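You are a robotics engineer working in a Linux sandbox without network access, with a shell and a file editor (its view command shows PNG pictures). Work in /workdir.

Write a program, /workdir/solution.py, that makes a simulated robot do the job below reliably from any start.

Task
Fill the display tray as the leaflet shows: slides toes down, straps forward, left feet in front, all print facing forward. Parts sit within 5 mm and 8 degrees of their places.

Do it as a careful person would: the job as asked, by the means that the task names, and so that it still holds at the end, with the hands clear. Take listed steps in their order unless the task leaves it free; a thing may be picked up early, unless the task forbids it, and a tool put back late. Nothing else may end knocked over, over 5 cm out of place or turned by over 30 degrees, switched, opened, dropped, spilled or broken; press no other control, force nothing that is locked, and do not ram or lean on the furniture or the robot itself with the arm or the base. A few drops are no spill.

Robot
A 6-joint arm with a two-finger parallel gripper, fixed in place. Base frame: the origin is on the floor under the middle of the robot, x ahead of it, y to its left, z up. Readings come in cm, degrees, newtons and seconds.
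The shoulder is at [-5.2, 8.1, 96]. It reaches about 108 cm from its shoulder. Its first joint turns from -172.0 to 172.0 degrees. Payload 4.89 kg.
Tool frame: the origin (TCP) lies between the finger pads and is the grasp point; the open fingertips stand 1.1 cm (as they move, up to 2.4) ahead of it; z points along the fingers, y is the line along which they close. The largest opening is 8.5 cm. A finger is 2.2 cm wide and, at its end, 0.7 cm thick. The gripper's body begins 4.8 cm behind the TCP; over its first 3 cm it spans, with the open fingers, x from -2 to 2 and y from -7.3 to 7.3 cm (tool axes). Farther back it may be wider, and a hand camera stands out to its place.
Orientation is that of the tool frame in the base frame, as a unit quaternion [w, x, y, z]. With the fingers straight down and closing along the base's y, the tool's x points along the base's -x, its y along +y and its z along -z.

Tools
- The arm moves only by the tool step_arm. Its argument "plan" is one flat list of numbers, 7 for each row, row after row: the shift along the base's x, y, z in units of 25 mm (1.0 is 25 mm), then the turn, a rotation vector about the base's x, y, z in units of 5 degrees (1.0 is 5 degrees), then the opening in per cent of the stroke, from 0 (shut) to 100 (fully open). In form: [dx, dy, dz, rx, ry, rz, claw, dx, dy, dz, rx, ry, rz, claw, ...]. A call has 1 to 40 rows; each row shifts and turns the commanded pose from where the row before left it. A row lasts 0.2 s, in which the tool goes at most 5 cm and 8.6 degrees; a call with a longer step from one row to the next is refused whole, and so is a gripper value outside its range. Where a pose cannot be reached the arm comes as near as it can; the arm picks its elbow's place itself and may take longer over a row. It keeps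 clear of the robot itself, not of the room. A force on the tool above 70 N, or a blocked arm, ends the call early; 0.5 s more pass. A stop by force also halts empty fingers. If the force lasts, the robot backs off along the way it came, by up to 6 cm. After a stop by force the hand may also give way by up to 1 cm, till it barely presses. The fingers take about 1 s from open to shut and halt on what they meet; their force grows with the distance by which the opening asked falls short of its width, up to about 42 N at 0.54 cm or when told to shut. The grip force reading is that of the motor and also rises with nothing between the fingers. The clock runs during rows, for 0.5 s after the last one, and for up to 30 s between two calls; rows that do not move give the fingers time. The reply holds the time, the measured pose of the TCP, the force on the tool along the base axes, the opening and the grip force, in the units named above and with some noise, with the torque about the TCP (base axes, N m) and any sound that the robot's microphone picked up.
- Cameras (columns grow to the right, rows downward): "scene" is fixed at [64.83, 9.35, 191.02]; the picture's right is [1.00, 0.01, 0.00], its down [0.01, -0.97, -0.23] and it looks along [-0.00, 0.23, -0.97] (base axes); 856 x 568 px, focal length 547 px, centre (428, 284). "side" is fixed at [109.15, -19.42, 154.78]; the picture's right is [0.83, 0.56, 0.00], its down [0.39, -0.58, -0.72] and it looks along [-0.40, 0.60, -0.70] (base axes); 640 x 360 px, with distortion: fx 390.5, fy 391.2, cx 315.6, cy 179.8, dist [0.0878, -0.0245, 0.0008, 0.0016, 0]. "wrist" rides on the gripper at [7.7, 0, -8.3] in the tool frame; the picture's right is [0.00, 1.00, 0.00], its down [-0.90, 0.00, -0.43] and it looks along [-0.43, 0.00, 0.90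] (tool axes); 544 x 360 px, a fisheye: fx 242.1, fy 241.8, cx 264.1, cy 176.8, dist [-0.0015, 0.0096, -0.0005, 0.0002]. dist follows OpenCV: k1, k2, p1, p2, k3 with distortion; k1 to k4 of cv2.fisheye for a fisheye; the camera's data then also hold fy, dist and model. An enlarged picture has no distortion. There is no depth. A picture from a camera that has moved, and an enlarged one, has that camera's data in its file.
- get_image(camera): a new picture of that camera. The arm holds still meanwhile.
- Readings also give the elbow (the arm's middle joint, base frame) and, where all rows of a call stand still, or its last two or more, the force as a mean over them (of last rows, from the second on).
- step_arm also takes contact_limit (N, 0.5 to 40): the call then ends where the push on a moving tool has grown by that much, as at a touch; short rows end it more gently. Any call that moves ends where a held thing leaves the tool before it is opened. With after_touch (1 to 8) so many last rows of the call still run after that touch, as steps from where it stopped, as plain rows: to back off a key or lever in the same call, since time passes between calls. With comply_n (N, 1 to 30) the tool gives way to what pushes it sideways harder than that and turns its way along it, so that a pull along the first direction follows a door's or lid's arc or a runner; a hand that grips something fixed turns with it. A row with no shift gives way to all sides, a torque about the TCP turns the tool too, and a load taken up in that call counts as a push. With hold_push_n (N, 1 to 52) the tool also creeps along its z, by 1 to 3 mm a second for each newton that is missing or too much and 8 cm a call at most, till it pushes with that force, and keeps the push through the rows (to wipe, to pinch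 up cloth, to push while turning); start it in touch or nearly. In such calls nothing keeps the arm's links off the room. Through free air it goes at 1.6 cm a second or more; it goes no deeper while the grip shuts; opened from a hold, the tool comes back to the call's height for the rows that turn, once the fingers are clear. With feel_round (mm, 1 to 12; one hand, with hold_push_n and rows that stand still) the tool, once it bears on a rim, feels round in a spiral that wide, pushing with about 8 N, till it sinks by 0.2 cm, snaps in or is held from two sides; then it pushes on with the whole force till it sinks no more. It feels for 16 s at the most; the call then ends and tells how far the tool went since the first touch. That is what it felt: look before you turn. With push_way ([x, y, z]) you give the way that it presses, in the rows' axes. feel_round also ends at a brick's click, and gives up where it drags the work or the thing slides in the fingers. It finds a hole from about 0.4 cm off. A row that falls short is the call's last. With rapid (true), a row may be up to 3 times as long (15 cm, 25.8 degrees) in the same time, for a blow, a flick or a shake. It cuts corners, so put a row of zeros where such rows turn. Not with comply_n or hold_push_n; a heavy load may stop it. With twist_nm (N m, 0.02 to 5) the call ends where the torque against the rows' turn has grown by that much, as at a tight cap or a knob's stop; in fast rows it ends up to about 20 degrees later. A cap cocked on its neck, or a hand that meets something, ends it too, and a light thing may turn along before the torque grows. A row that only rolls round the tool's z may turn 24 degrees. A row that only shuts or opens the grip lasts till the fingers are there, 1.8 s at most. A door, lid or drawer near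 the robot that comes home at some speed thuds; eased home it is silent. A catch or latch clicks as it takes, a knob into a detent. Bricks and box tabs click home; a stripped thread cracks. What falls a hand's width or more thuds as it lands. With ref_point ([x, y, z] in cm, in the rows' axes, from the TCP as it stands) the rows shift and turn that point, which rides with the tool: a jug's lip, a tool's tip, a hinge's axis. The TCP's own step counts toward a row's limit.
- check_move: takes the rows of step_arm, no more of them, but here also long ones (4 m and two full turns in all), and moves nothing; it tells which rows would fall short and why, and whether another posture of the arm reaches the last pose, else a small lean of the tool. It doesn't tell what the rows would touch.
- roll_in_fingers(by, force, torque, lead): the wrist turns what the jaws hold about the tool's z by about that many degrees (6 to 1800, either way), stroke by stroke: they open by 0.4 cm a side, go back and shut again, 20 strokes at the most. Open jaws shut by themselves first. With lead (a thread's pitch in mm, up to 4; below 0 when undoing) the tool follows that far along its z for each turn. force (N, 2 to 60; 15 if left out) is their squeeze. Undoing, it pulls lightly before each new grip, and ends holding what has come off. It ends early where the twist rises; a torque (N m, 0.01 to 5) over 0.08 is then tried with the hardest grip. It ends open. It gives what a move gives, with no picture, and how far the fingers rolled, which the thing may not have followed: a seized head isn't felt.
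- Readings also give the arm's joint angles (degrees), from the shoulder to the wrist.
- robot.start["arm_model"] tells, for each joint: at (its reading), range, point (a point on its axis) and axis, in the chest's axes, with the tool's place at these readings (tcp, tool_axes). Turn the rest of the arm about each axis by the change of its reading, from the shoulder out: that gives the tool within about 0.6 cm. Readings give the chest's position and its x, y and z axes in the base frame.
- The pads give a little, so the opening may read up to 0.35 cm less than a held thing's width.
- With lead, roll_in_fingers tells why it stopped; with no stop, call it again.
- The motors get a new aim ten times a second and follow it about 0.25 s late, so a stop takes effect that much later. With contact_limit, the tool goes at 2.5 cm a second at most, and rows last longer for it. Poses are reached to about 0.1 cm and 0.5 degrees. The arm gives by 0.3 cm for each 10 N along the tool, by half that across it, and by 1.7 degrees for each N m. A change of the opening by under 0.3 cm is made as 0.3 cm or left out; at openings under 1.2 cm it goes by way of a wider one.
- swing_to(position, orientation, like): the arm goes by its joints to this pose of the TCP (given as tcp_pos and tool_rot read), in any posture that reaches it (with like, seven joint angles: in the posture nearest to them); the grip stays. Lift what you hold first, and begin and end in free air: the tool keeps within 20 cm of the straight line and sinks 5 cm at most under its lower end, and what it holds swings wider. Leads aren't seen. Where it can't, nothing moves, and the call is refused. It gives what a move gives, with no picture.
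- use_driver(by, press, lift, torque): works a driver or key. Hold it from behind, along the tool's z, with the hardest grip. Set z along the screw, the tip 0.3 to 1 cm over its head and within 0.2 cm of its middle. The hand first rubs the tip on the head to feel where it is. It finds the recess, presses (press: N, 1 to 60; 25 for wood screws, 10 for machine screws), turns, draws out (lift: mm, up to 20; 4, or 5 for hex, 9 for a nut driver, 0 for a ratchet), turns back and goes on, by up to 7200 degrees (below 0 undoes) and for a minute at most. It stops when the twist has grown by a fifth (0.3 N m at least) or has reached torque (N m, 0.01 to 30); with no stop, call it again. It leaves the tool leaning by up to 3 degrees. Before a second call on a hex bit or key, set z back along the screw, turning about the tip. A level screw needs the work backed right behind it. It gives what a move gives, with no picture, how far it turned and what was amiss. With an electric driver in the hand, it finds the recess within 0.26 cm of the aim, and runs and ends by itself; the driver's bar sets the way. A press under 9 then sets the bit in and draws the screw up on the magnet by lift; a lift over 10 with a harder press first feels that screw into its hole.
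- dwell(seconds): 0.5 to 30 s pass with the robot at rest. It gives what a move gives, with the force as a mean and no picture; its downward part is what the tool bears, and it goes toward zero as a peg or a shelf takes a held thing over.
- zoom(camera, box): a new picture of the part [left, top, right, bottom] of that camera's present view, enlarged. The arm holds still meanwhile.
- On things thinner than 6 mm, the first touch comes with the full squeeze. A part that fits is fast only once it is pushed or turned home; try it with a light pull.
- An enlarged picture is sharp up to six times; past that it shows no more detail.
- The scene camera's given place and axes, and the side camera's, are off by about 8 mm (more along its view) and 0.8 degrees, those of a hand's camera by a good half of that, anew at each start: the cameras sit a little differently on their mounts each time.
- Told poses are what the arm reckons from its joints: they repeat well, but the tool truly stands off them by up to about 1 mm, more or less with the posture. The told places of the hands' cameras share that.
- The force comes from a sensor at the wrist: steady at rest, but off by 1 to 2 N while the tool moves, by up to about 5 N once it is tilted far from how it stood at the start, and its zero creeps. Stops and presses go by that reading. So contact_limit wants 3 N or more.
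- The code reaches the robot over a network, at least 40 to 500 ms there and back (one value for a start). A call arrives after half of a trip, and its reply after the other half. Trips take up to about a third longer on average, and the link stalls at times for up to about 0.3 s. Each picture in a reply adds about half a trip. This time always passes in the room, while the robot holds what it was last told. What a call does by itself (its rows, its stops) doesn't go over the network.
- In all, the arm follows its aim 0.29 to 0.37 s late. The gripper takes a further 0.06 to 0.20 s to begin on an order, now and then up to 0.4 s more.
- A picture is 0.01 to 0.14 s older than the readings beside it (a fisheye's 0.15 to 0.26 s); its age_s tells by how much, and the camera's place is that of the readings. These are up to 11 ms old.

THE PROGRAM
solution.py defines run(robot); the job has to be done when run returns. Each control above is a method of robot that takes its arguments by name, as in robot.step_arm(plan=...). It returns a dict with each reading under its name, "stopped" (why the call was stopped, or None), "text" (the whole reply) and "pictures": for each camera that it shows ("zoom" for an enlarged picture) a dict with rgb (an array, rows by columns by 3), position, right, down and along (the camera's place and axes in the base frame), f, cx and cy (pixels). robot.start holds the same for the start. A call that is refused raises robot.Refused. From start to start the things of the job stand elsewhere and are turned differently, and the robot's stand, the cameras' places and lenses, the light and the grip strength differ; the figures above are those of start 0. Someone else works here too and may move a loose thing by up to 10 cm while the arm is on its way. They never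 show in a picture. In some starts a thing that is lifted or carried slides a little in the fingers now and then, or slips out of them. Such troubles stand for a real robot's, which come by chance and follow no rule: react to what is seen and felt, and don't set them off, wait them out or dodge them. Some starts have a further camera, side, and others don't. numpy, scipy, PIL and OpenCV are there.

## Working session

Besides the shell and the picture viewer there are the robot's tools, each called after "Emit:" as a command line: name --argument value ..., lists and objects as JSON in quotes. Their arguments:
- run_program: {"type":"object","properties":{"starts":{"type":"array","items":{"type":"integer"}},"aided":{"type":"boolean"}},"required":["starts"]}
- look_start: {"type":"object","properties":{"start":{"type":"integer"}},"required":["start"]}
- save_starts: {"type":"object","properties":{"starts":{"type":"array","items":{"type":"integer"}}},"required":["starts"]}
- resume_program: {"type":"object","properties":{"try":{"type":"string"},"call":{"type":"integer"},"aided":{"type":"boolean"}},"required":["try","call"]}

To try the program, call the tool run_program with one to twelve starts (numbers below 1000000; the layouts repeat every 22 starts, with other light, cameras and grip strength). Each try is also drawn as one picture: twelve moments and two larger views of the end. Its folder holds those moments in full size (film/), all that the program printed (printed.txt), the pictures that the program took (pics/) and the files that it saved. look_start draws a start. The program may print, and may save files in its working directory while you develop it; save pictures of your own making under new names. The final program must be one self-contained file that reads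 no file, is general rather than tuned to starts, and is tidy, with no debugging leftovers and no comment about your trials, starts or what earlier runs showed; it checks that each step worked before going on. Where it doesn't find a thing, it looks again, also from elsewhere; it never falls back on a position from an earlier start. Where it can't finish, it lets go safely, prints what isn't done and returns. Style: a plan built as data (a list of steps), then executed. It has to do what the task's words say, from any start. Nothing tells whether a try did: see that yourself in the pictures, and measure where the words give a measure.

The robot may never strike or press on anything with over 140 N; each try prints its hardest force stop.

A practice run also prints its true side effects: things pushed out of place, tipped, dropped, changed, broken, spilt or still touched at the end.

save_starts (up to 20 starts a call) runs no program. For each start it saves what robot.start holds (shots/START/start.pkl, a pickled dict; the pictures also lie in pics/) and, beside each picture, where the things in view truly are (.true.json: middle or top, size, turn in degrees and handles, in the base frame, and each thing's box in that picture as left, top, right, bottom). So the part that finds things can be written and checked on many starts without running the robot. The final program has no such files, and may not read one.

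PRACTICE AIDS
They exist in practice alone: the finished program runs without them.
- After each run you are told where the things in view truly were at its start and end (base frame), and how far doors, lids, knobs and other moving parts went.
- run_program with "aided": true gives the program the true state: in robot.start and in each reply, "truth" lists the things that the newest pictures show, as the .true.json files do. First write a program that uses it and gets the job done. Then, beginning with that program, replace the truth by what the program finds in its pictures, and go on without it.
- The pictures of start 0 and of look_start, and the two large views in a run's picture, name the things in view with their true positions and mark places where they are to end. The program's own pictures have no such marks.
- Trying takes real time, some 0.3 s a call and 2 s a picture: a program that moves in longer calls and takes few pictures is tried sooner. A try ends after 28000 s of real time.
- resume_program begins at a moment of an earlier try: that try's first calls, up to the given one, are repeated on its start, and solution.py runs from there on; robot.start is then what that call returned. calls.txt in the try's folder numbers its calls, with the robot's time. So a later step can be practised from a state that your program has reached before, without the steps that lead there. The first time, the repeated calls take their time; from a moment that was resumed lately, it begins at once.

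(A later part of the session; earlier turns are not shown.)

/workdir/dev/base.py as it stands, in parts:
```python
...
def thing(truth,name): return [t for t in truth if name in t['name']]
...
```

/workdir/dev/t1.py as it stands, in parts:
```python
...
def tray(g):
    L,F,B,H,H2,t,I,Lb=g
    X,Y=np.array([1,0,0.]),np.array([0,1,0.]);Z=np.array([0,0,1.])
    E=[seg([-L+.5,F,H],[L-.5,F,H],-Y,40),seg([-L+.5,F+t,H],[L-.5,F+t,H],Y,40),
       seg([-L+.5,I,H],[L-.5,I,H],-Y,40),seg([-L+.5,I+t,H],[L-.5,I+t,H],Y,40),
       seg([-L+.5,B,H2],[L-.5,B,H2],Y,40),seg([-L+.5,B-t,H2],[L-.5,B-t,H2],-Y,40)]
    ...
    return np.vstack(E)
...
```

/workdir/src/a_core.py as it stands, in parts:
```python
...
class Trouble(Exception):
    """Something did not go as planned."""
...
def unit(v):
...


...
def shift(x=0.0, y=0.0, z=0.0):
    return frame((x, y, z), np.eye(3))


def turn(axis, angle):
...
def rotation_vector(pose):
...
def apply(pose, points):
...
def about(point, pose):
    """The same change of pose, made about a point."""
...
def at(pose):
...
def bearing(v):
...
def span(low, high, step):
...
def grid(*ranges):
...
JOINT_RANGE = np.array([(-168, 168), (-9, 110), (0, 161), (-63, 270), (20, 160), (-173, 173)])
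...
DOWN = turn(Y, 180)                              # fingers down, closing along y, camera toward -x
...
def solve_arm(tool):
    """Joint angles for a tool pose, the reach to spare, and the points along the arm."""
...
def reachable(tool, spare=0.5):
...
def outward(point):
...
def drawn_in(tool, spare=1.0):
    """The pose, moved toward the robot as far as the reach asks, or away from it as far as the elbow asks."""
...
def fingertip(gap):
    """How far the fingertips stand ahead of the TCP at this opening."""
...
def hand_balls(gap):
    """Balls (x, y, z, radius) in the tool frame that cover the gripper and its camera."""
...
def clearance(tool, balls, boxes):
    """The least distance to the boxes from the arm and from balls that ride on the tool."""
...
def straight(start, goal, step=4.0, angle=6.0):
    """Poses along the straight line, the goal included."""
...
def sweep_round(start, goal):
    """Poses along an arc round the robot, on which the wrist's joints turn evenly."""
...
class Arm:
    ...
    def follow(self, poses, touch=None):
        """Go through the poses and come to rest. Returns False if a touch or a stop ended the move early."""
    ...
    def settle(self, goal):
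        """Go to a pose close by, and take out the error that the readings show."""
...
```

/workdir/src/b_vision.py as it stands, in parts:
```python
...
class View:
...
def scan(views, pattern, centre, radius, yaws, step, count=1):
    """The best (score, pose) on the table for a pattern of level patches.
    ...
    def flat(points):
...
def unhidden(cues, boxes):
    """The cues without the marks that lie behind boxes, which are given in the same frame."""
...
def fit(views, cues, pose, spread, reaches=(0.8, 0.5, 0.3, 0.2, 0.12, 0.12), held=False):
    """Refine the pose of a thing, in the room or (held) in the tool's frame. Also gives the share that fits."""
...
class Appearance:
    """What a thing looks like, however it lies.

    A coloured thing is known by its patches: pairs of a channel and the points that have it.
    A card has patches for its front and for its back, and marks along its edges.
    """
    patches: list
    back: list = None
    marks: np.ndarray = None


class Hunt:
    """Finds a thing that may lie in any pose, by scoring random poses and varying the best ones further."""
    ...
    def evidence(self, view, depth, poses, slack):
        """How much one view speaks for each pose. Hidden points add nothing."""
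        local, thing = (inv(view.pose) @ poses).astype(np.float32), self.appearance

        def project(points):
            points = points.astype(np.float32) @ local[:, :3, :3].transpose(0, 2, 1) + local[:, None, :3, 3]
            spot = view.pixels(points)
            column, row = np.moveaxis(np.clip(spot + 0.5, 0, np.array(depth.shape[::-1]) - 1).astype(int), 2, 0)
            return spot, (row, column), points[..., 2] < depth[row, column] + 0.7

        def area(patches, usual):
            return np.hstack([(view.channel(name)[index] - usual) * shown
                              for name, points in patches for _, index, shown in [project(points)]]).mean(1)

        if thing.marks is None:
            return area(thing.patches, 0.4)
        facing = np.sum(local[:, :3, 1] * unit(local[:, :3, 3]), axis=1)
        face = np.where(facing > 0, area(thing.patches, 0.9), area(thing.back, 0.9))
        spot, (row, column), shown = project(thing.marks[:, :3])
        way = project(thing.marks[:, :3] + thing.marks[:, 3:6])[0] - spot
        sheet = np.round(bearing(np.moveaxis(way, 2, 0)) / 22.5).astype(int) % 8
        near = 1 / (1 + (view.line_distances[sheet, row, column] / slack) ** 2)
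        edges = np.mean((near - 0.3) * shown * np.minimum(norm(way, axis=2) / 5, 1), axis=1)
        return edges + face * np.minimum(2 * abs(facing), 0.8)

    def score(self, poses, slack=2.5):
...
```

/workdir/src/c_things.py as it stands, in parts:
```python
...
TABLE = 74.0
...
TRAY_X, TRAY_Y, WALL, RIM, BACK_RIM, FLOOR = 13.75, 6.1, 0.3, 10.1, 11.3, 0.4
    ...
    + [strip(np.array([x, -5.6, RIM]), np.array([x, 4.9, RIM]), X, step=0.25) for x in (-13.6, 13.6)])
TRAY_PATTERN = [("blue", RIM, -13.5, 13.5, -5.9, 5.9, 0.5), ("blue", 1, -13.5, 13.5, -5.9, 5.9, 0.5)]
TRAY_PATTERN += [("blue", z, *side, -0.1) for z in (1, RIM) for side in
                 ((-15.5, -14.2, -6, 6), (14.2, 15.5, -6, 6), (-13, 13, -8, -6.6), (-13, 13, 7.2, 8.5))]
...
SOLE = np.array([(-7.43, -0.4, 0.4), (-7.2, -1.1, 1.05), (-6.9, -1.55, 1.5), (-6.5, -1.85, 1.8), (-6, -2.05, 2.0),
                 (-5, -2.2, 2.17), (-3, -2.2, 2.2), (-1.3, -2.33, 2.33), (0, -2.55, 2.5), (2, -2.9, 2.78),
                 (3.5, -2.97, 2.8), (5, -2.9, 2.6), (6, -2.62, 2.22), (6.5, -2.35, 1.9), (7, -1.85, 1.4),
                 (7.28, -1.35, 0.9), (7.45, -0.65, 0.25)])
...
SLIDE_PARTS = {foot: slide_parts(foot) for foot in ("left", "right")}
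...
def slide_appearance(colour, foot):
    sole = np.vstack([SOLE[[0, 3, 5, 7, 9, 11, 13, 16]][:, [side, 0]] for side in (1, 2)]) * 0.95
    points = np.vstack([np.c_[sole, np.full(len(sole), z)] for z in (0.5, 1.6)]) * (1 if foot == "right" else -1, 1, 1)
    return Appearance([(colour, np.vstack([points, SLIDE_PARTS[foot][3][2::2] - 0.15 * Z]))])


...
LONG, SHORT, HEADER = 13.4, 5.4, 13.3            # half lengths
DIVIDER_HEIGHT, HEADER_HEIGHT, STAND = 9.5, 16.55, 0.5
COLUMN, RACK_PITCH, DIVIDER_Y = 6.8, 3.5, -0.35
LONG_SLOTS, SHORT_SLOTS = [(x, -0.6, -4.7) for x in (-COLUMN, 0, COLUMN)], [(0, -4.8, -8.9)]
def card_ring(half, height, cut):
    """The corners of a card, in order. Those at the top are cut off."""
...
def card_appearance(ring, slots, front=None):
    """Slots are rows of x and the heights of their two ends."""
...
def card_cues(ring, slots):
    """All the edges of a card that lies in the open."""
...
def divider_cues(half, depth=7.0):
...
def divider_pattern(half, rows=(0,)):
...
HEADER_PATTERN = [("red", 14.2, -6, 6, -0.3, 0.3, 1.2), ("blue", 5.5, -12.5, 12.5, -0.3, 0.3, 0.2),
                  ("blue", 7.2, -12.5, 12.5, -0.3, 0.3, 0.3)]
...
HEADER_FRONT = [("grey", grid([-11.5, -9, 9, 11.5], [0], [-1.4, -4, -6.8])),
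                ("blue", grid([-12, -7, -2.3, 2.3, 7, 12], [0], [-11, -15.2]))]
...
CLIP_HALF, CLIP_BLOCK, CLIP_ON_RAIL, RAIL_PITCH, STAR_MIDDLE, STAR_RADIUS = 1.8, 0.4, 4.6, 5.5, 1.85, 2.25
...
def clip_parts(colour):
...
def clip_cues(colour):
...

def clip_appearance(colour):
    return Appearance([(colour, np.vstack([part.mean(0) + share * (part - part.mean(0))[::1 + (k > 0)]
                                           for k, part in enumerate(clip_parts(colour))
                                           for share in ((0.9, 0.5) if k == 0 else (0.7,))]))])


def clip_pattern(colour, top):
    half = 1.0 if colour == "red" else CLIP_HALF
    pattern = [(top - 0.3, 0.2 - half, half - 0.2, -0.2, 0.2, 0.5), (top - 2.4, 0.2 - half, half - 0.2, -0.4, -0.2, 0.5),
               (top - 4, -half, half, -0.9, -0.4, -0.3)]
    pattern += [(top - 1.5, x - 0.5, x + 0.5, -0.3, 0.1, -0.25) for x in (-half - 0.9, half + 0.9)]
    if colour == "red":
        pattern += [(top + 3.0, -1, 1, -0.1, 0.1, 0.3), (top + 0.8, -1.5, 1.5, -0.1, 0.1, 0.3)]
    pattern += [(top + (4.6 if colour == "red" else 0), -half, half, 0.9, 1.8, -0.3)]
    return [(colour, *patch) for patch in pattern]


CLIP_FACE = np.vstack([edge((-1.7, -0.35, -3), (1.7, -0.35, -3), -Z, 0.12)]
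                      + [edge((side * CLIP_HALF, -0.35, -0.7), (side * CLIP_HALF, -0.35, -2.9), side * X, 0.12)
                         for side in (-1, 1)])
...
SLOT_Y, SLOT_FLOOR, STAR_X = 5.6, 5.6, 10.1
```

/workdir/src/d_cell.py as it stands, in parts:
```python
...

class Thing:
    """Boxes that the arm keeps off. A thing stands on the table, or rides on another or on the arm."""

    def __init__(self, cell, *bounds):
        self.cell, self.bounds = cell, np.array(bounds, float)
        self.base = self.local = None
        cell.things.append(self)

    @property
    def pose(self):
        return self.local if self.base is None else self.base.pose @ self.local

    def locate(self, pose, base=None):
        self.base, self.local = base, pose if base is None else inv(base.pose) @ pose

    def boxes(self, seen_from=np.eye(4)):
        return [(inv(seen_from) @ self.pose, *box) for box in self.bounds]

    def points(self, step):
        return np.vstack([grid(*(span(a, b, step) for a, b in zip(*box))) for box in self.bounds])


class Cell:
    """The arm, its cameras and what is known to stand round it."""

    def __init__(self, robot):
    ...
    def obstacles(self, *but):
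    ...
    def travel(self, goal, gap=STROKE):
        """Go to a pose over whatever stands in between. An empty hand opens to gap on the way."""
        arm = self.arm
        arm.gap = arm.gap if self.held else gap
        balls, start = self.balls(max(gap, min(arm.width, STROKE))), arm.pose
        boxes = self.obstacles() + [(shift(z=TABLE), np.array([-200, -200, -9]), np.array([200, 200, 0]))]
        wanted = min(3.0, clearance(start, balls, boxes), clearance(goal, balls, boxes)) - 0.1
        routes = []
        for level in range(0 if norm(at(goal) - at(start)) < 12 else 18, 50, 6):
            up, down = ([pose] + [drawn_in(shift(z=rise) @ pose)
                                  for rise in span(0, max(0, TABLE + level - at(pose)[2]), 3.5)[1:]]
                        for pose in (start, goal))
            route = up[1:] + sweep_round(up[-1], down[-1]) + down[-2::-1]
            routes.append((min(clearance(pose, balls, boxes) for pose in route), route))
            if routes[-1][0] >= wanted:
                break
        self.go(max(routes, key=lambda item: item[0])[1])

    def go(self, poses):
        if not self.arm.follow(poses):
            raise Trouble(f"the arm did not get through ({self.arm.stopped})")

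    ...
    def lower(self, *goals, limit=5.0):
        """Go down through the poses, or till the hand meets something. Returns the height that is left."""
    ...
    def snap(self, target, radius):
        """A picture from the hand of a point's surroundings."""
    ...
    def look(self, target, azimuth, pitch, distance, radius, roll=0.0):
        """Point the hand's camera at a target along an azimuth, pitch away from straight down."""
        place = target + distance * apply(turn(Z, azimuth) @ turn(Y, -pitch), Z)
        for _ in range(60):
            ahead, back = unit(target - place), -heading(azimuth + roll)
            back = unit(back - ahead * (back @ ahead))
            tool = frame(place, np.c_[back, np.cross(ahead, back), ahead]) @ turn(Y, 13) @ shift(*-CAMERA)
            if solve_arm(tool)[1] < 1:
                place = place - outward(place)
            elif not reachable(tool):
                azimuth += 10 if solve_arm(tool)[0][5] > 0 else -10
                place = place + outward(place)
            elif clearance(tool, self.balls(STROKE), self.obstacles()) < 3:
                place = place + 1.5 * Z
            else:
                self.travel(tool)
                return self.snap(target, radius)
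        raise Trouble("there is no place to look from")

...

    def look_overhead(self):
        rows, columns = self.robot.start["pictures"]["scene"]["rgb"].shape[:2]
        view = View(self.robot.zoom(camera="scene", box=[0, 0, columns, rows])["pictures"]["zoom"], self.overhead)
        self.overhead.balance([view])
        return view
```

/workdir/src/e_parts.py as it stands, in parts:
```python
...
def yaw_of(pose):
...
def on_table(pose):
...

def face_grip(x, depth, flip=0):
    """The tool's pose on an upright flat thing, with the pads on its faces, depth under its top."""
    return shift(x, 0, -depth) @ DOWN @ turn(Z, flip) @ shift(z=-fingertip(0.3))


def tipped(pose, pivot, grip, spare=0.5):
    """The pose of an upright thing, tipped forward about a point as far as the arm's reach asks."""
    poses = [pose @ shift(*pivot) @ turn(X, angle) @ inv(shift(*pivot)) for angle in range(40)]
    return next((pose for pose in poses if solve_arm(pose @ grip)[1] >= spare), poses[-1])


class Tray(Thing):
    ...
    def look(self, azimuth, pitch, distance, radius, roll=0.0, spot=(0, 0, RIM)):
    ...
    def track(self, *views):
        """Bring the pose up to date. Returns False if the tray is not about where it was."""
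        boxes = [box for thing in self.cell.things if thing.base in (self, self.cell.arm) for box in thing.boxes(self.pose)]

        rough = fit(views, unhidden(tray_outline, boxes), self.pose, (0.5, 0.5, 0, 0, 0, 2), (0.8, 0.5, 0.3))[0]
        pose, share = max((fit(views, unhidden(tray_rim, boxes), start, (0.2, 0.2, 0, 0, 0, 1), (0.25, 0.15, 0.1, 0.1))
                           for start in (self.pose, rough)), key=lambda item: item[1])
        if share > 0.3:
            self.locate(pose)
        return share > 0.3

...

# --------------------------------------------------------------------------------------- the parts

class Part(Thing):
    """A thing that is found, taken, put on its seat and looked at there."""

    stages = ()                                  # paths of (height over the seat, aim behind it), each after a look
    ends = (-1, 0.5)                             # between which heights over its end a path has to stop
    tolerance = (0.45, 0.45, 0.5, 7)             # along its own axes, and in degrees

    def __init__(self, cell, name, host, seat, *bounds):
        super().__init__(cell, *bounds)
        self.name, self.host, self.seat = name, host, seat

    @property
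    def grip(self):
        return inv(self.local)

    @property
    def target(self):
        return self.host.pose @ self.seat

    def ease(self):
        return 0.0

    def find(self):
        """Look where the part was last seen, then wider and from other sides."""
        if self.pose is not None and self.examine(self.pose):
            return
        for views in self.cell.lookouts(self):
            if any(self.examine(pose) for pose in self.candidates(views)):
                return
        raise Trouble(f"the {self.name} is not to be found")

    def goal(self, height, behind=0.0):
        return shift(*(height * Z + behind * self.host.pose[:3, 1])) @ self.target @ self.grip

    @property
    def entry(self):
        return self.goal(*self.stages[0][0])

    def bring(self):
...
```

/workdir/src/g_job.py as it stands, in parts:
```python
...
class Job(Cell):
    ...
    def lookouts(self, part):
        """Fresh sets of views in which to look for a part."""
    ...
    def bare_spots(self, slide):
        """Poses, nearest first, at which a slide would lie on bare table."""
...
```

```bash
cd /workdir; python3 - <<'E'
def sub(f,a,b,n=1):
    s=open(f).read(); assert s.count(a)>=1,(f,a); open(f,'w').write(s.replace(a,b) if n==0 else s.replace(a,b,n))
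f='src/b_vision.py'
sub(f,'''    A coloured thing is known by its patches: pairs of a channel and the points that have it.
    A card has patches for its front and for its back, and marks along its edges.
    """
    patches: list
    back: list = None
    marks: np.ndarray = None
''','''    A patch is a channel and the points that have it. A coloured thing has patches on it and, as others,
    patches beside it. A card has patches on its front, others on its back, and marks along its edges.
    """
    patches: list
    others: list
    marks: np.ndarray = None
''')
sub(f,"            return area(thing.patches, 0.4)\n","            return area(thing.patches, 0.4) - 0.6 * area(thing.others, 0)\n")
sub(f,"area(thing.back, 0.9)","area(thing.others, 0.9)")
f='src/c_things.py'
sub(f,'''    sole = np.vstack([SOLE[[0, 3, 5, 7, 9, 11, 13, 16]][:, [side, 0]] for side in (1, 2)]) * 0.95
    points = np.vstack([np.c_[sole, np.full(len(sole), z)] for z in (0.5, 1.6)]) * (1 if foot == "right" else -1, 1, 1)
    return Appearance([(colour, np.vstack([points, SLIDE_PARTS[foot][3][2::2] - 0.15 * Z]))])
''','''    rim = np.vstack([SOLE[[0, 3, 5, 7, 9, 11, 13, 16]][:, [side, 0]] for side in (1, 2)])
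    rim = np.c_[rim, np.zeros(len(rim))] * (1 if foot == "right" else -1, 1, 1)
    inside = [0.95 * rim + 0.5 * Z, 0.95 * rim + 1.6 * Z, SLIDE_PARTS[foot][3][2::2] - 0.15 * Z]
    beside = [rim * (1.4, 1.15, 1) + Z, grid([0], [-6, -3, 6.5], [-2, 5]), grid([-3, 3], [1], [-1.5, 5.5])]
    return Appearance([(colour, np.vstack(inside))], [(colour, np.vstack(beside))])
''')
s=open(f).read(); i=s.index('def clip_appearance'); j=s.index('def clip_pattern')
s=s[:i]+'''def clip_appearance(colour):
    body, *rays = clip_parts(colour)
    inside, beside = ([body.mean(0) + share * (body - body.mean(0)) for share in shares] for shares in
                      ((0.9, 0.5), ((1.5, 1, 0.6), (1.5, 1, 1.5))))
    if rays:
        ring = np.array([ray[2] for ray in rays]) * (1, 0, 1) - STAR_MIDDLE * Z
        inside.append(0.8 * ring + STAR_MIDDLE * Z)
        beside = [beside[0], 1.3 * ring[ring[:, 2] > -1] + STAR_MIDDLE * Z]
    return Appearance([(colour, np.vstack(inside))], [(colour, np.vstack(beside))])


'''+s[j:]
open(f,'w').write(s)
sub(f,'''TRAY_PATTERN = [("blue", RIM, -13.5, 13.5, -5.9, 5.9, 0.5), ("blue", 1, -13.5, 13.5, -5.9, 5.9, 0.5)]
''','''TRAY_PATTERN = [("blue", z, -13.5, 13.5, -5.9, 5.9, 0.3) for z in (1, RIM)]
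TRAY_PATTERN += [("blue", z, -13.5, 13.5, -6.1, -5.8, 0.15) for z in (1, RIM - 0.5)]
TRAY_PATTERN += [("blue", RIM, *side, 0.1) for side in ((-13.7, -13.4, -6, 6), (13.4, 13.7, -6, 6))]
TRAY_PATTERN += [("blue", BACK_RIM - 0.3, -13.5, 13.5, 5.7, 6.0, 0.1)]
''')

f='src/d_cell.py'
sub(f,'''class Thing:
''','''TABLE_BOX = (shift(z=TABLE), np.array([-200, -200, -9]), np.array([200, 200, 0]))


def dip(tool, *gaps):
    """How far the arm has to rise for the hand, at these openings, to stay clear of the table."""
    return max(0, 0.28 - clearance(tool, np.vstack([hand_balls(gap) for gap in gaps]), [TABLE_BOX]))


class Thing:
''')
sub(f,'''        return np.vstack([grid(*(span(a, b, step) for a, b in zip(*box))) for box in self.bounds])
''','''        return np.vstack([grid(*(span(a, b, step) for a, b in zip(*box))) for box in self.bounds])

    def height_at(self, pose):
        """How high over the table its lowest point is at this pose."""
        return apply(pose, self.points(99))[:, 2].min() - TABLE
''')
s=open(f).read(); i=s.index("        boxes = self.obstacles() + [(shift(z=TABLE)"); j=s.index("    def go(self")
s=s[:i]+'''        boxes = self.obstacles() + [TABLE_BOX]
        at_ends = min(2.5, clearance(start, balls, boxes), clearance(goal, balls, boxes))
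        routes = []
        for level in range(0 if norm(at(goal) - at(start)) < 12 else 18, 50, 4):
            up, down = ([pose] + [drawn_in(shift(z=rise) @ pose)
                                  for rise in span(0, max(0, TABLE + level - at(pose)[2]), 3.5)[1:]]
                        for pose in (start, goal))
            across = sweep_round(up[-1], down[-1])
            lack = max(wanted - clearance(pose, balls, boxes)
                       for poses, wanted in ((up + down, at_ends), (across, 2.5)) for pose in poses)
            routes.append((lack, up[1:] + across + down[-2::-1]))
            if lack < 0.1:
                break
        self.go(min(routes, key=lambda item: item[0])[1])

'''+s[j:]
open(f,'w').write(s)
sub(f,'''            elif not reachable(tool):
''','''            elif solve_arm(tool)[0][1] < JOINT_RANGE[1, 0]:
                place = place + 2 * outward(place)
            elif not reachable(tool):
''')
sub(f,'''    def look_overhead(self):''','''    def look_about(self, target, azimuths, pitch, distance, radius):
        """Views of a point from above and from several sides."""
        return [self.look(target, bearing(outward(target)) + azimuth, pitch if azimuth else 5, distance, radius)
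                for azimuth in azimuths]

    def look_overhead(self):''')
E
python3 - <<'E'
s=open('/workdir/src/e_parts.py').read()
i=s.index('# --------------------------------------------------------------------------------------- the parts')
head=s[:i]
head=head.replace('''def face_grip(x, depth, flip=0):
    """The tool's pose on an upright flat thing, with the pads on its faces, depth under its top."""
    return shift(x, 0, -depth) @ DOWN @ turn(Z, flip) @ shift(z=-fingertip(0.3))
''','''def face_grip(x, depth, flip=0, lean=0, tilt=0):
    """The tool's pose on an upright flat thing, with the pads on its faces, depth under its top.

    The tool leans within the thing's plane, and tilts out of it.
    """
    tool = shift(x, 0, -depth) @ DOWN @ turn(Z, flip) @ shift(z=-fingertip(0.3))
    return about((x, 0, 0.9 - depth), turn(Y, lean) @ turn(X, tilt)) @ tool
''').replace("poses = [pose @ shift(*pivot) @ turn(X, angle) @ inv(shift(*pivot)) for angle in range(40)]","poses = [pose @ about(pivot, turn(X, angle)) for angle in range(40)]")
head=head.replace('''        boxes = [box for thing in self.cell.things if thing.base in (self, self.cell.arm) for box in thing.boxes(self.pose)]

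''','''        riders = [thing for thing in self.cell.things if thing.base in (self, self.cell.arm)]
        boxes = [box for thing in riders for box in thing.boxes(self.pose)]
''')
open('/workdir/src/e_parts.py','w').write(head+'''# --------------------------------------------------------------------------------------- the parts

@dataclass(eq=False)
class Hold:
    """A way to take a part: the tool's pose in the part's frame, the opening, and the part's width there."""
    pose: np.ndarray
    gap: float
    width: float = 0.3
    cost: float = 0.0


class Part(Thing):
    """A thing that is found, taken, put on its seat and looked at there.

    One that has fallen, or is not found where it should be, is astray: it is sought in any pose,
    and picked up by whichever of its holds the hand has room for.
    """

    stages = ()                                  # paths of (height over the seat, aim behind it), each after a look
    ends = (-1, 0.5)                             # between which heights over its end the last path has to stop
    tolerance = (0.45, 0.45, 0.5, 7, 7, 7)       # along and about its own axes
    lying = np.eye(4)                            # how it is best laid on the table
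    sag = 1.2                                    # how much higher than planned the table may keep the fingers

    def __init__(self, cell, name, seat, *bounds):
        super().__init__(cell, *bounds)
        self.name, self.tray, self.seat = name, cell.tray, seat
        self.middle = (self.bounds.min((0, 1)) + self.bounds.max((0, 1))) / 2
        self.home = self.hold = None             # where it stood when it was taken, and by which hold
        self.ready = False                       # whether it can go to its seat as it is held
        self.astray = self.mended = False
        self.tried = []                          # tool poses with which it was picked up astray

    @property
    def grip(self):
        return inv(self.local)

    @property
    def target(self):
        return self.tray.pose @ self.seat

    def locate(self, pose, base=None, astray=False):
        super().locate(pose, base)
        self.astray = astray

    def ease(self):
        return 0.0

    def advance(self):
        """Take the next step toward the seat. Returns whether the part sits well."""
        if self.astray:
            self.rescue()
        elif self.base is None:
            self.take()
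        elif self.base is not self.tray:
            self.put() if self.ready else self.set_down()
        elif self.sits():
            return True
        elif not self.astray:
            self.mend()
        return False

    def find(self):
        """Look where the part was last seen, then wider and from other sides."""
        if self.pose is not None and self.examine(self.pose):
            return
        for views in self.cell.lookouts(self):
            if any(self.examine(pose) for pose in self.candidates(views)):
                return
        self.astray = self.pose is not None
        raise Trouble("it is not to be found")

    def approach(self, tool, gap):
        """Come in along the fingers, gently."""
        arm, start = self.cell.arm, drawn_in(tool @ shift(z=-5), 0.5)
        self.cell.travel(start, gap)
        arm.follow(straight(start, tool, 0.5), touch=6)
        if norm(at(arm.pose) - at(tool)) > 0.6:
            arm.follow(straight(arm.pose, start, 1.0))
            raise Trouble("the fingers met something on their way to it")

    def seize(self, hold, ready):
        self.hold, self.ready = hold, ready
        self.locate(self.pose, self.cell.arm)
        self.cell.arm.grip(0)

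    def goal(self, height, behind=0.0, aside=0.0):
        """The tool's pose that has the held part this far over and behind its seat, and along its own x."""
        return shift(*(height * Z + behind * self.tray.pose[:3, 1])) @ self.target @ shift(aside) @ self.grip

    @property
    def entry(self):
        return self.goal(*self.stages[0][0])

    def bring(self):
        self.cell.travel(drawn_in(self.entry, 0.5))

    def put(self):
        """Lower the part to its seat. Where it catches, lift it, look again and aim a little differently."""
        self.bring()
        for aim in self.aims:
            if all(self.feed(stage, *aim) for stage in self.stages):
                return self.let_go(self.target, self.tray)
            self.cell.rise(max(0, (at(self.entry) - at(self.cell.arm.pose))[2]), 1.0)
        self.ready = False
        raise Trouble("it catches on its way in")

    def feed(self, stage, higher, further, aside):
        self.align()
        start, *path = (self.goal(height + higher * (height > 0), behind + further, aside) for height, behind in stage)
        self.cell.arm.settle(start)
        low, high = self.ends if stage is self.stages[-1] else Part.ends
        return low < self.cell.lower(*path) < high

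    def let_go(self, pose, base=None):
        self.cell.arm.grip(min(self.hold.gap, self.hold.width + 1.5))
        self.locate(pose, base)
        self.cell.rise(6.5)

    def judge(self, views):
        """Measure the part on its seat. Returns its pose, None if it doesn't show there, and whether it sits well."""
        pose, share = self.measure(views)
        error = inv(self.target) @ pose
        close = all(abs(np.r_[at(error), rotation_vector(error)]) < self.tolerance)
        return (pose, close) if share > 0.3 else (None, False)

    def sits(self):
        """Look at the part on its seat, and tell whether it sits well."""
        spot = np.maximum(at(self.seat), (-99, -99, RIM))
        pose, well = self.judge(self.tray.views(self.checks, 28, 18, spot))
        if pose is None:
            self.locate(self.pose, astray=True)
        elif well or not self.astray:
            self.locate(pose, self.tray)
        return well

    def mend(self):
        """Take hold of a part that is nearly seated. Move it home or, every other time, lift it out again."""
        self.approach(self.pose @ self.mending.pose, self.mending.gap)
        self.seize(self.mending, True)
        self.mended = not self.mended
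        if self.mended:
            self.cell.lower(self.goal(0), limit=8)
            self.let_go(self.target, self.tray)
        else:
            self.cell.rise(self.stages[0][0][0], 1.0)

    def rescue(self):
        """See whether the part has fallen onto its seat or back to where it stood. If not, seek it and pick it up."""
        def near(pose):
            return pose is not None and norm((at(pose) - at(self.pose))[:2]) < 8

        if near(self.target) and self.sits() or near(self.home) and self.examine(self.home):
            return
        self.hunt()
        if self.lies_well() and self.examine(on_table(self.pose)):
            return
        hold, tool = self.best_hold()
        self.tried.append(tool)
        self.approach(tool, hold.gap)
        self.seize(hold, False)
        self.cell.rise(4, 0.5)

    def lies_well(self):
        return False

    def hunt(self):
        """Find the part round the place where it was lost, however it lies."""
        cell, size = self.cell, norm(self.bounds.max((0, 1)) - self.middle)
        seeds = [shift(z=-share * self.height_at(self.pose)) @ self.pose for share in (0, 0.4, 0.8, 1.2)]
        spot = np.r_[apply(self.pose, self.middle)[:2], TABLE + 5]
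        flips = [about(self.middle, turn(*flip)) for flip in ((X, 0), (X, 180), (Y, 180), (Z, 180), (Y, 90), (Y, -90))]
        boxes = cell.obstacles(self)
        decoys = [box for part in cell.parts.values() if part is not self and part.pose is not None
                  and self.colour and part.colour == self.colour for box in part.boxes()]
        for azimuths, distance, radius in (((-100, -45, 0, 45, 100), 40, 24), ((-70, 0, 20, 70), 48, 40)):
            wide = cell.look_about(spot, azimuths, 40, distance, radius)
            for rough in Hunt(self.appearance, wide, boxes, decoys).best(seeds, 2):
                views = cell.look_about(apply(rough, self.middle), (80, 10, 0, -80), 42, 20 + size, 3 + 1.2 * size)
                hunt = Hunt(self.appearance, views, boxes, decoys)
                poses = hunt.best([rough @ flip for flip in flips], 3)
                fits = [fit(views, unhidden(self.loose_cues, cell.boxes_near(pose, self)), pose, (1, 1, 1, 8, 8, 8))
                        for pose in [rough, *poses[1:]] + [poses[0] @ flip for flip in flips]]
                pose, share = max(fits, key=lambda item: item[1] + hunt.score(item[0][None])[0])
                if share > 0.45 and hunt.score(pose[None])[0] > 0.1:
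                    return self.locate(pose, astray=True)
        raise Trouble("it is not to be found")

    def best_hold(self):
        """The hold for which the hand has most room, and the tool's pose for it."""
        cell, options = self.cell, []
        for hold in self.holds:
            tool = self.pose @ hold.pose
            if tool[2, 2] > -0.25 or not reachable(tool) or (rise := dip(tool, hold.gap, hold.width)) > self.sag:
                continue
            tool = shift(z=rise) @ tool
            again = sum(norm(at(tool) - at(other)) < 3 and tool[:3, 2] @ other[:3, 2] > 0.9 for other in self.tried)
            options.append((hold.cost + 0.6 * (1 + tool[2, 2]) + 0.3 * rise + 0.5 * again, hold, tool))
        best = (-99, None, None)
        for cost, hold, tool in sorted(options, key=lambda option: option[0]):
            if 0.8 - cost > best[0]:
                way = [tool @ shift(z=-back) for back in (0, 2.5, 5)] + [shift(z=4) @ tool @ shift(z=-5)]
                room = min(0.8, *(cell.room(drawn_in(pose, 0.5), hold.gap, self) for pose in way))
                if room > -0.6 and room - cost > best[0]:
                    best = (room - cost, hold, tool)
        if best[1] is None:
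            raise Trouble("the hand has no room to take it")
        return best[1:]

    def laid(self, grip):
        """The ways to lay the part down from this grip, the truest first; from a slanting one it topples flat."""
        poses = [turn(axis, angle) @ self.lying @ shift(*-self.middle)
                 for angle in (0, 25, -25, 50, -50, 65, -65) for axis in (X, Y)]
        return [(k, pose) for k, pose in enumerate(poses) if k != 1 and (pose @ grip)[2, 2] < -0.3]

    def rest(self):
        """A pose on bare table in which the hand can leave the part."""
        spots = self.cell.bare_spots(self)
        for (_, laid), spot in product(self.laid(self.grip), spots[::1 + len(spots) // 600]):
            pose = shift(z=-self.height_at(spot @ laid)) @ spot @ laid
            rise = dip(pose @ self.grip, self.hold.gap)
            if rise < 1.5 and self.cell.room(shift(z=rise) @ pose @ self.grip, self.hold.gap) > 1.5:
                return shift(z=rise) @ pose
        raise Trouble("there is no room to lay it down")

    def lay(self, pose):
        cell = self.cell
        cell.travel(drawn_in(shift(z=4) @ pose @ self.grip, 0.5))
        cell.lower(pose @ self.grip, limit=4)
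        cell.arm.grip(self.hold.gap)
        self.locate(pose)
        cell.go([drawn_in(tool, 0.5) for tool in straight(cell.arm.pose, cell.arm.pose @ shift(z=-6), 1.5)])


class Upright(Part):
    """A flat part that stands upright in a holder and is pinched by its faces."""

    checks = ((0, 5), (25, 45))
    play = (0.05, 0.2, 0.05, 0, 0.3, 0.5)        # how far it may seem to lie off its grip

    def __init__(self, cell, name, seat, holder, *bounds):
        super().__init__(cell, name, seat, *bounds)
        self.holder = holder
        _, self.height, self.half = self.middle[0], -self.bounds[0, 0, 2], self.bounds[0, 1, 0]

    def take(self):
        self.find()
        cell, grip, self.home = self.cell, self.usual.pose, self.pose
        fingers = at(grip @ shift(z=fingertip(0.3)))
        cell.travel(tipped(shift(z=4.5) @ self.pose, fingers, grip) @ grip, self.usual.gap)
        view = cell.snap(at(self.pose), 9)
        pose, share = fit([view], self.cues, self.pose, (0.1, 0.5, 0, 0, 0, 1), (0.4, 0.3, 0.2, 0.12))
        if share < 0.4:
            raise Trouble("it has moved")
        if cell.lower(tipped(pose, fingers, grip) @ grip) > 0.5:
            raise Trouble("the fingers met something over it")
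        self.locate(tipped(pose, (0, -1.8, TABLE - at(pose)[2]), grip, 1.3))
        cell.go(straight(cell.arm.pose, self.pose @ grip, 0.5, 1.5))
        self.seize(self.usual, True)
        cell.go(straight(cell.arm.pose, cell.arm.pose @ shift(z=-3), 1.0))

    def seize(self, hold, ready):
        """The pads turn the part square to themselves, and bring it to the middle."""
        super().seize(hold, ready)
        across = max(self.local[:3, :2].T, key=lambda axis: abs(axis[1]))
        axis = np.cross(across * np.sign(across[1]), Y)
        self.local = about((0, 0, 1.5), turn(unit(axis), np.degrees(np.arcsin(norm(axis))))) @ self.local
        self.local[1, 3] = 0

    def align(self):
        """Measure the held part and the tray in one picture, so that the camera's errors cancel."""
        view = self.cell.snap(at(self.pose) - self.height * Z, 30)
        if not self.tray.track(view):
            raise Trouble("the tray has moved")
        local, share = fit([view], self.cues, self.local, self.play, (0.3, 0.2, 0.12, 0.08), held=True)
        self.local = local if share > 0.4 else self.local


# --------------------------------------------------------------------------------------- the cards

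class Card(Upright):
    colour, sag, ends = None, 0.15, (-1, 3)
    aims = ((0, 0, 0), (0, 0, 0), (0.6, -0.1, 0.2), (0.6, 0.1, -0.2))

    def __init__(self, cell, name, seat, holder, ring, slots, front=None):
        half, _, bottom = ring[2]
        super().__init__(cell, name, seat, holder, ((-half, -0.2, bottom), (half, 0.2, 0)))
        self.appearance, self.loose_cues = card_appearance(ring, slots, front), card_cues(ring, slots)
        self.footprint, self.mending = (2 * half + 2, 5), self.usual

    def stand(self, pose):
        self.locate(pose)
        self.holder.locate(on_table(pose))

    def measure(self, views):
        return fit(views, self.seated_cues, self.target, (0.5, 0.5, 0.5, 4, 4, 4))

    def rim(self, side):
        """The middle of the edge that lies this many degrees round from the top, half its length, and the way across."""
        half, across = (self.half, self.height) if side % 180 == 0 else (self.height / 2, 2 * self.half)
        return shift(z=-self.height / 2) @ turn(Y, side) @ shift(z=across / 2), half, across

    @cached_property
    def holds(self):
        holds = []
        for side in (0, 90, -90, 180):
            rim, half, _ = self.rim(side)
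            for x, flip, lean, tilt in product(span(1.9 - half, half - 1.9, 3.6), (0, 180), (0, 25, -25, 45, -45),
                                               (0, 18, -18, 35, -35)):
                pose, gap = rim @ face_grip(x, 1.9, flip, lean, tilt), 1.7 + abs(tilt) / 40
                if self.leaves_room(pose, gap):
                    holds.append(Hold(pose, gap, cost=abs(side) / 400 + abs(x) / 50 + abs(lean) / 300 + abs(tilt) / 70))
        return holds

    def held_side(self):
        """The edge over which the fingers reach."""
        def remoteness(side):
            tool = inv(self.rim(side)[0]) @ self.grip @ shift(z=fingertip(0.3))
            return 3 * tool[2, 2] - at(tool)[2] + abs(side) / 150
        return min((0, 90, -90, 180), key=remoteness)

    def set_down(self):
        """Stand the card on the table and slide the loosened fingers along its edge: to the corner that is nearer
        the top or, on the top edge, to the usual hold."""
        cell, side = self.cell, self.held_side()
        if self.symmetric and self.local[1, 1] < 0:
            self.local, side = self.local @ turn(Z, 180), side if side == 180 else -side
        rim, half, across = self.rim(side)
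        flip, way = 180 * (self.local[1, 1] < 0), -np.sign(side)
        grip = rim @ face_grip(way * (half - 1.9), 1.9, flip, way * 45) if side else self.usual.pose @ turn(Z, flip)
        path = [self.grip] + straight(self.grip, grip, 0.8, 4)
        for spot in cell.bare_spots(self):
            pose = spot @ shift(z=across) @ inv(rim)
            if all(cell.room(shift(z=z) @ pose @ tool, 1.3) > 2 for tool in path[::-4] + path[:1] for z in (0, 4)):
                break
        else:
            raise Trouble("there is no room to stand it")
        cell.travel(shift(z=3) @ pose @ self.grip)
        if cell.lower(shift(z=-1.5) @ pose @ self.grip, limit=3.5) > 3.5:
            raise Trouble("it met something over the table")
        cell.arm.grip(1.3)
        self.locate(pose, astray=True)
        cell.go([pose @ tool for tool in path[1:]])
        self.seize(self.usual, not side)
        cell.rise(3)


class Divider(Card):
    symmetric = True

    def __init__(self, cell, name, seat, holder, half, slots):
        super().__init__(cell, name, seat @ shift(z=FLOOR + DIVIDER_HEIGHT), holder, card_ring(half, DIVIDER_HEIGHT, 0), slots)
        self.cues, self.seated_cues = divider_cues(half), divider_cues(half, 2)

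    def examine(self, pose):
        views = [self.cell.look(at(pose) - Z, yaw_of(pose) + azimuth, *rest) for azimuth, *rest in self.looks]
        (_, pose), = scan(views, divider_pattern(self.half), at(pose), 1.6, yaw_of(pose) + span(-4, 4, 0.5), 0.07)
        pose, share = fit(views, self.cues, pose @ shift(z=STAND + self.height), (1, 1, 0, 0, 0, 3),
                          (0.5, 0.3, 0.2, 0.12, 0.12))
        if share > 0.6:
            self.stand(pose)
        return share > 0.6


class LongDivider(Divider):
    looks = ((90, 40, 27, 17), (90, 0, 27, 17))
    usual = Hold(face_grip(3.4, 2.5), 2.5)
    stages = ([(11.4, 0), (6.6, 0)], [(6.6, 0), (-0.1, 0)])
    tolerance = (0.45, 0.45, 0.5, 5, 1.5, 1.5)

    def __init__(self, cell, name, stand):
        super().__init__(cell, name, shift(0, DIVIDER_Y), stand, LONG, LONG_SLOTS)

    def candidates(self, views):
        found = scan(views, divider_pattern(LONG), at(self.tray.pose), 35, np.arange(180), 0.14, 3)
        return [pose @ turn(Z, 0 if pose[:3, 1] @ outward(at(pose)) > 0 else 180) @ shift(z=STAND + self.height)
                for _, pose in found]


class ShortDivider(Divider):
    looks = ((-80, 35, 24, 11), (0, 5, 22, 11))
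    usual = Hold(face_grip(-2.5, 2.2), 1.8)
    stages = ([(11.4, 0), (-0.1, 0)],)

    def __init__(self, cell, name, column, rack):
        super().__init__(cell, name, shift(column * COLUMN, DIVIDER_Y) @ turn(Z, 90), rack, SHORT, SHORT_SLOTS)
        self.in_rack = shift(0, -column * RACK_PITCH, STAND + DIVIDER_HEIGHT)

    def racked(self):
        return [part for part in self.cell.parts.values()
                if isinstance(part, ShortDivider) and part.base is None and (part is self or not part.astray)]

    def candidates(self, views):
        pattern = divider_pattern(SHORT, [at(part.in_rack)[1] for part in self.racked()])
        yaws = yaw_of(self.tray.pose) + np.arange(-10, 150, 2)
        return [pose @ self.in_rack for _, pose in scan(views, pattern, at(self.tray.pose), 60, yaws, 0.14, 3)]

    def stand(self, pose):
        self.holder.locate(pose @ inv(self.in_rack))
        for part in self.racked():
            part.locate(self.holder.pose @ part.in_rack)


class Header(Card):
    symmetric = False
    usual = Hold(face_grip(0, 2.8), 4.0)
    cues = seated_cues = staticmethod(header_cues)
    tolerance = (0.45, 0.7, 0.45, 5, 3, 3)
    stages = ([(6.4, -0.2), (5.0, -0.2)], [(5.0, 0.08), (-0.1, 0.08)])

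    def __init__(self, cell, name, stand):
        super().__init__(cell, name, shift(0, SLOT_Y, SLOT_FLOOR + HEADER_HEIGHT), stand,
                         card_ring(HEADER, HEADER_HEIGHT, 1.3), [], HEADER_FRONT)

    def candidates(self, views):
        found = scan(views, HEADER_PATTERN, at(self.tray.pose), 40, yaw_of(self.tray.pose) + np.arange(-70, 70, 2), 0.3)
        return [pose @ shift(z=STAND + self.height) for _, pose in found]

    def examine(self, pose):
        views = [self.cell.look(at(pose) - 5 * Z, yaw_of(pose) + azimuth, pitch, 34, 19)
                 for azimuth, pitch in ((75, 50), (110, 25))]
        (_, pose), = scan(views, HEADER_PATTERN, at(pose), 3, yaw_of(pose) + span(-6, 6, 1), 0.2)
        pose, share = fit(views, header_cues, pose @ shift(z=STAND + self.height), (1, 1, 0.1, 2, 0, 4),
                          (1, 0.7, 0.5, 0.3, 0.2, 0.12))
        if share > 0.55:
            self.stand(pose)
        return share > 0.55

    def reached(self, foot, spare=0.5):
        """The tool's pose that has the card's lower edge at foot, with the card tipped as far as the reach asks."""
        return tipped(foot @ shift(z=self.height), -self.height * Z, self.grip, spare) @ self.grip

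    def goal(self, *aim):
        return self.reached(super().goal(*aim) @ self.local @ shift(z=-self.height))

    def bring(self):
        """Lift the card and come in from behind, over the back wall."""
        end = self.target @ shift(0, 0.6, 7 - self.height)
        foot = self.pose @ shift(z=-self.height)
        if apply(inv(end), at(foot))[1] < -2 or norm((at(foot) - at(self.home))[:2]) > 25:
            foot = end @ shift(0, 4, 2)
            self.cell.travel(self.reached(foot, 0.8))
        start = shift(z=at(foot)[2] - TABLE) @ on_table(foot)
        above = shift(z=max(0, at(end)[2] - at(start)[2])) @ start
        self.cell.go([self.reached(foot, 0.8) for foot in straight(start, above, 1.5) + straight(above, end, 1.5, 3)])


# --------------------------------------------------------------------------------------- the clips

def end_grip(height, width, tilt=0, flip=0):
    """Across a clip's width, with the fingertips at this height, and the tool tilted toward the front."""
    tool = shift(z=height) @ DOWN @ turn(Z, 90 + flip) @ shift(z=-fingertip(width))
    return Hold(about((0, 0, height + 0.6), turn(X, tilt)) @ tool, width + 1.4, width)


class Clip(Upright):
    usual, mending = Hold(face_grip(0, 0.75), 2.4, -0.2), end_grip(-0.3, 2 * CLIP_HALF)
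    across = (-1.8, 2 * CLIP_HALF)               # where, and how wide, it is taken when it lies astray
    stages = ([(3.4, -0.3), (2.15, -0.3), (2.15, 0.12), (1.3, 0.12)],)
    aims = ((0, 0, 0), (0, 0, 0), (0.3, -0.1, 0), (0.6, 0.1, 0))
    checks, ends = ((0, 50),), (-1, 0.3)
    play = (0.6, 0.2, 0.6, 0, 6, 1)
    lying, footprint = turn(X, -90), (10, 10)

    def __init__(self, cell, name, colour, seat, rail):
        body = np.vstack(clip_parts(colour))
        super().__init__(cell, name, seat @ shift(z=CLIP_BLOCK), rail, (body.min(0), body.max(0)))
        self.colour, self.appearance = colour, clip_appearance(colour)
        self.cues = self.loose_cues = clip_cues(colour)

    def candidates(self, views):
        yaws = yaw_of(self.tray.pose) + np.arange(-90, 90, 10)
        (_, star), = scan(views, clip_pattern("red", CLIP_ON_RAIL), at(self.tray.pose), 45, yaws, 0.2)
        self.holder.locate(star @ shift(-2 * RAIL_PITCH))
        return [star @ shift(z=CLIP_ON_RAIL)]

    def stand(self, pose):
        self.locate(pose)

    def examine(self, _):
        """Look for the clip along the rail."""
        cell, rail, pattern = self.cell, self.holder.pose, clip_pattern(self.colour, CLIP_ON_RAIL)
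        views = [cell.look(at(rail) + 3 * Z, yaw_of(rail) + 90, 45, 26, 19)]
        (score, pose), = scan(views, pattern, at(rail), 16, yaw_of(rail) + span(-24, 24, 6), 0.15)
        if score < 0.6:
            return False
        views.append(cell.look(at(pose) + 4 * Z, yaw_of(pose) + 180, 12, 18, 6))
        (_, pose), = scan(views, pattern, at(pose), 1.5, yaw_of(pose) + span(-9, 9, 3), 0.1)
        pose, share = fit(views, self.cues, pose @ shift(z=CLIP_ON_RAIL), (1, 1, 0, 0, 0, 6), (0.4, 0.3, 0.2, 0.12, 0.12))
        if share > 0.45:
            self.locate(pose)
            self.holder.locate(on_table(pose) @ shift(apply(inv(pose), at(rail))[0]))
        return share > 0.45

    def align(self):
        close = self.cell.snap(at(self.pose) - 2 * Z, 6)
        if not self.tray.track(close, self.cell.snap(at(self.pose), 30)):
            raise Trouble("the tray has moved")
        play = self.play if self.hold is self.usual else (0.05, 0.2, 0.3, 4, 0, 0)
        local, share = fit([close], self.cues, self.local, play, (0.7, 0.4, 0.3, 0.2, 0.12, 0.08), held=True)
        self.local = local if share > 0.4 else self.local

    def measure(self, views):
        return fit(views, lambda eye: [(self.colour, CLIP_FACE)], self.target, (0.7, 0, 0.7, 0, 4, 0),
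                   (1.4, 0.8, 0.5, 0.3, 0.2, 0.12))

    def fits_seat(self, grip):
        return -0.05 < grip[1, 2] < 0.8 and grip[2, 2] < 0

    @cached_property
    def holds(self):
        holds = [end_grip(*self.across, tilt, flip) for tilt in range(-165, 181, 15) for flip in (0, 180)]
        return [replace(hold, cost=0 if self.fits_seat(hold.pose) else 0.5 + self.laid(hold.pose)[0][0] / 25)
                for hold in holds if self.laid(hold.pose)]

    def seize(self, hold, ready):
        super().seize(hold, self.fits_seat(hold.pose))

    def set_down(self):
        self.lay(self.rest())
        self.astray = True


class Star(Clip):
    """The header leans either way in its slot, so the star's long leg first pushes it to the back."""

    usual = mending = Hold(face_grip(0, -1.4), 2.4, -0.2)
    across = (STAR_MIDDLE - 0.6, 2 * STAR_RADIUS)
    stages = ([(3.4, -0.7), (2.15, -0.7), (2.15, 0.45), (1.0, 0.45), (-0.7, 0.15)],)
    ends, tolerance = (0.3, 1.2), (0.45, 0.7, 0.45, 8, 8, 8)

    def __init__(self, cell, name, rail):
        super().__init__(cell, name, "red", shift(STAR_X, SLOT_Y, SLOT_FLOOR + HEADER_HEIGHT), rail)

    def goal(self, *aim):
        return tipped(super().goal(*aim) @ self.local, -2.2 * Z, self.grip) @ self.grip

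    def measure(self, views):
        return fit(views, self.cues, self.target, (0.7, 0.1, 0.7, 0, 4, 0), (1.4, 0.8, 0.5, 0.3, 0.2, 0.12))
''')
E
```

```text
(no output)
```

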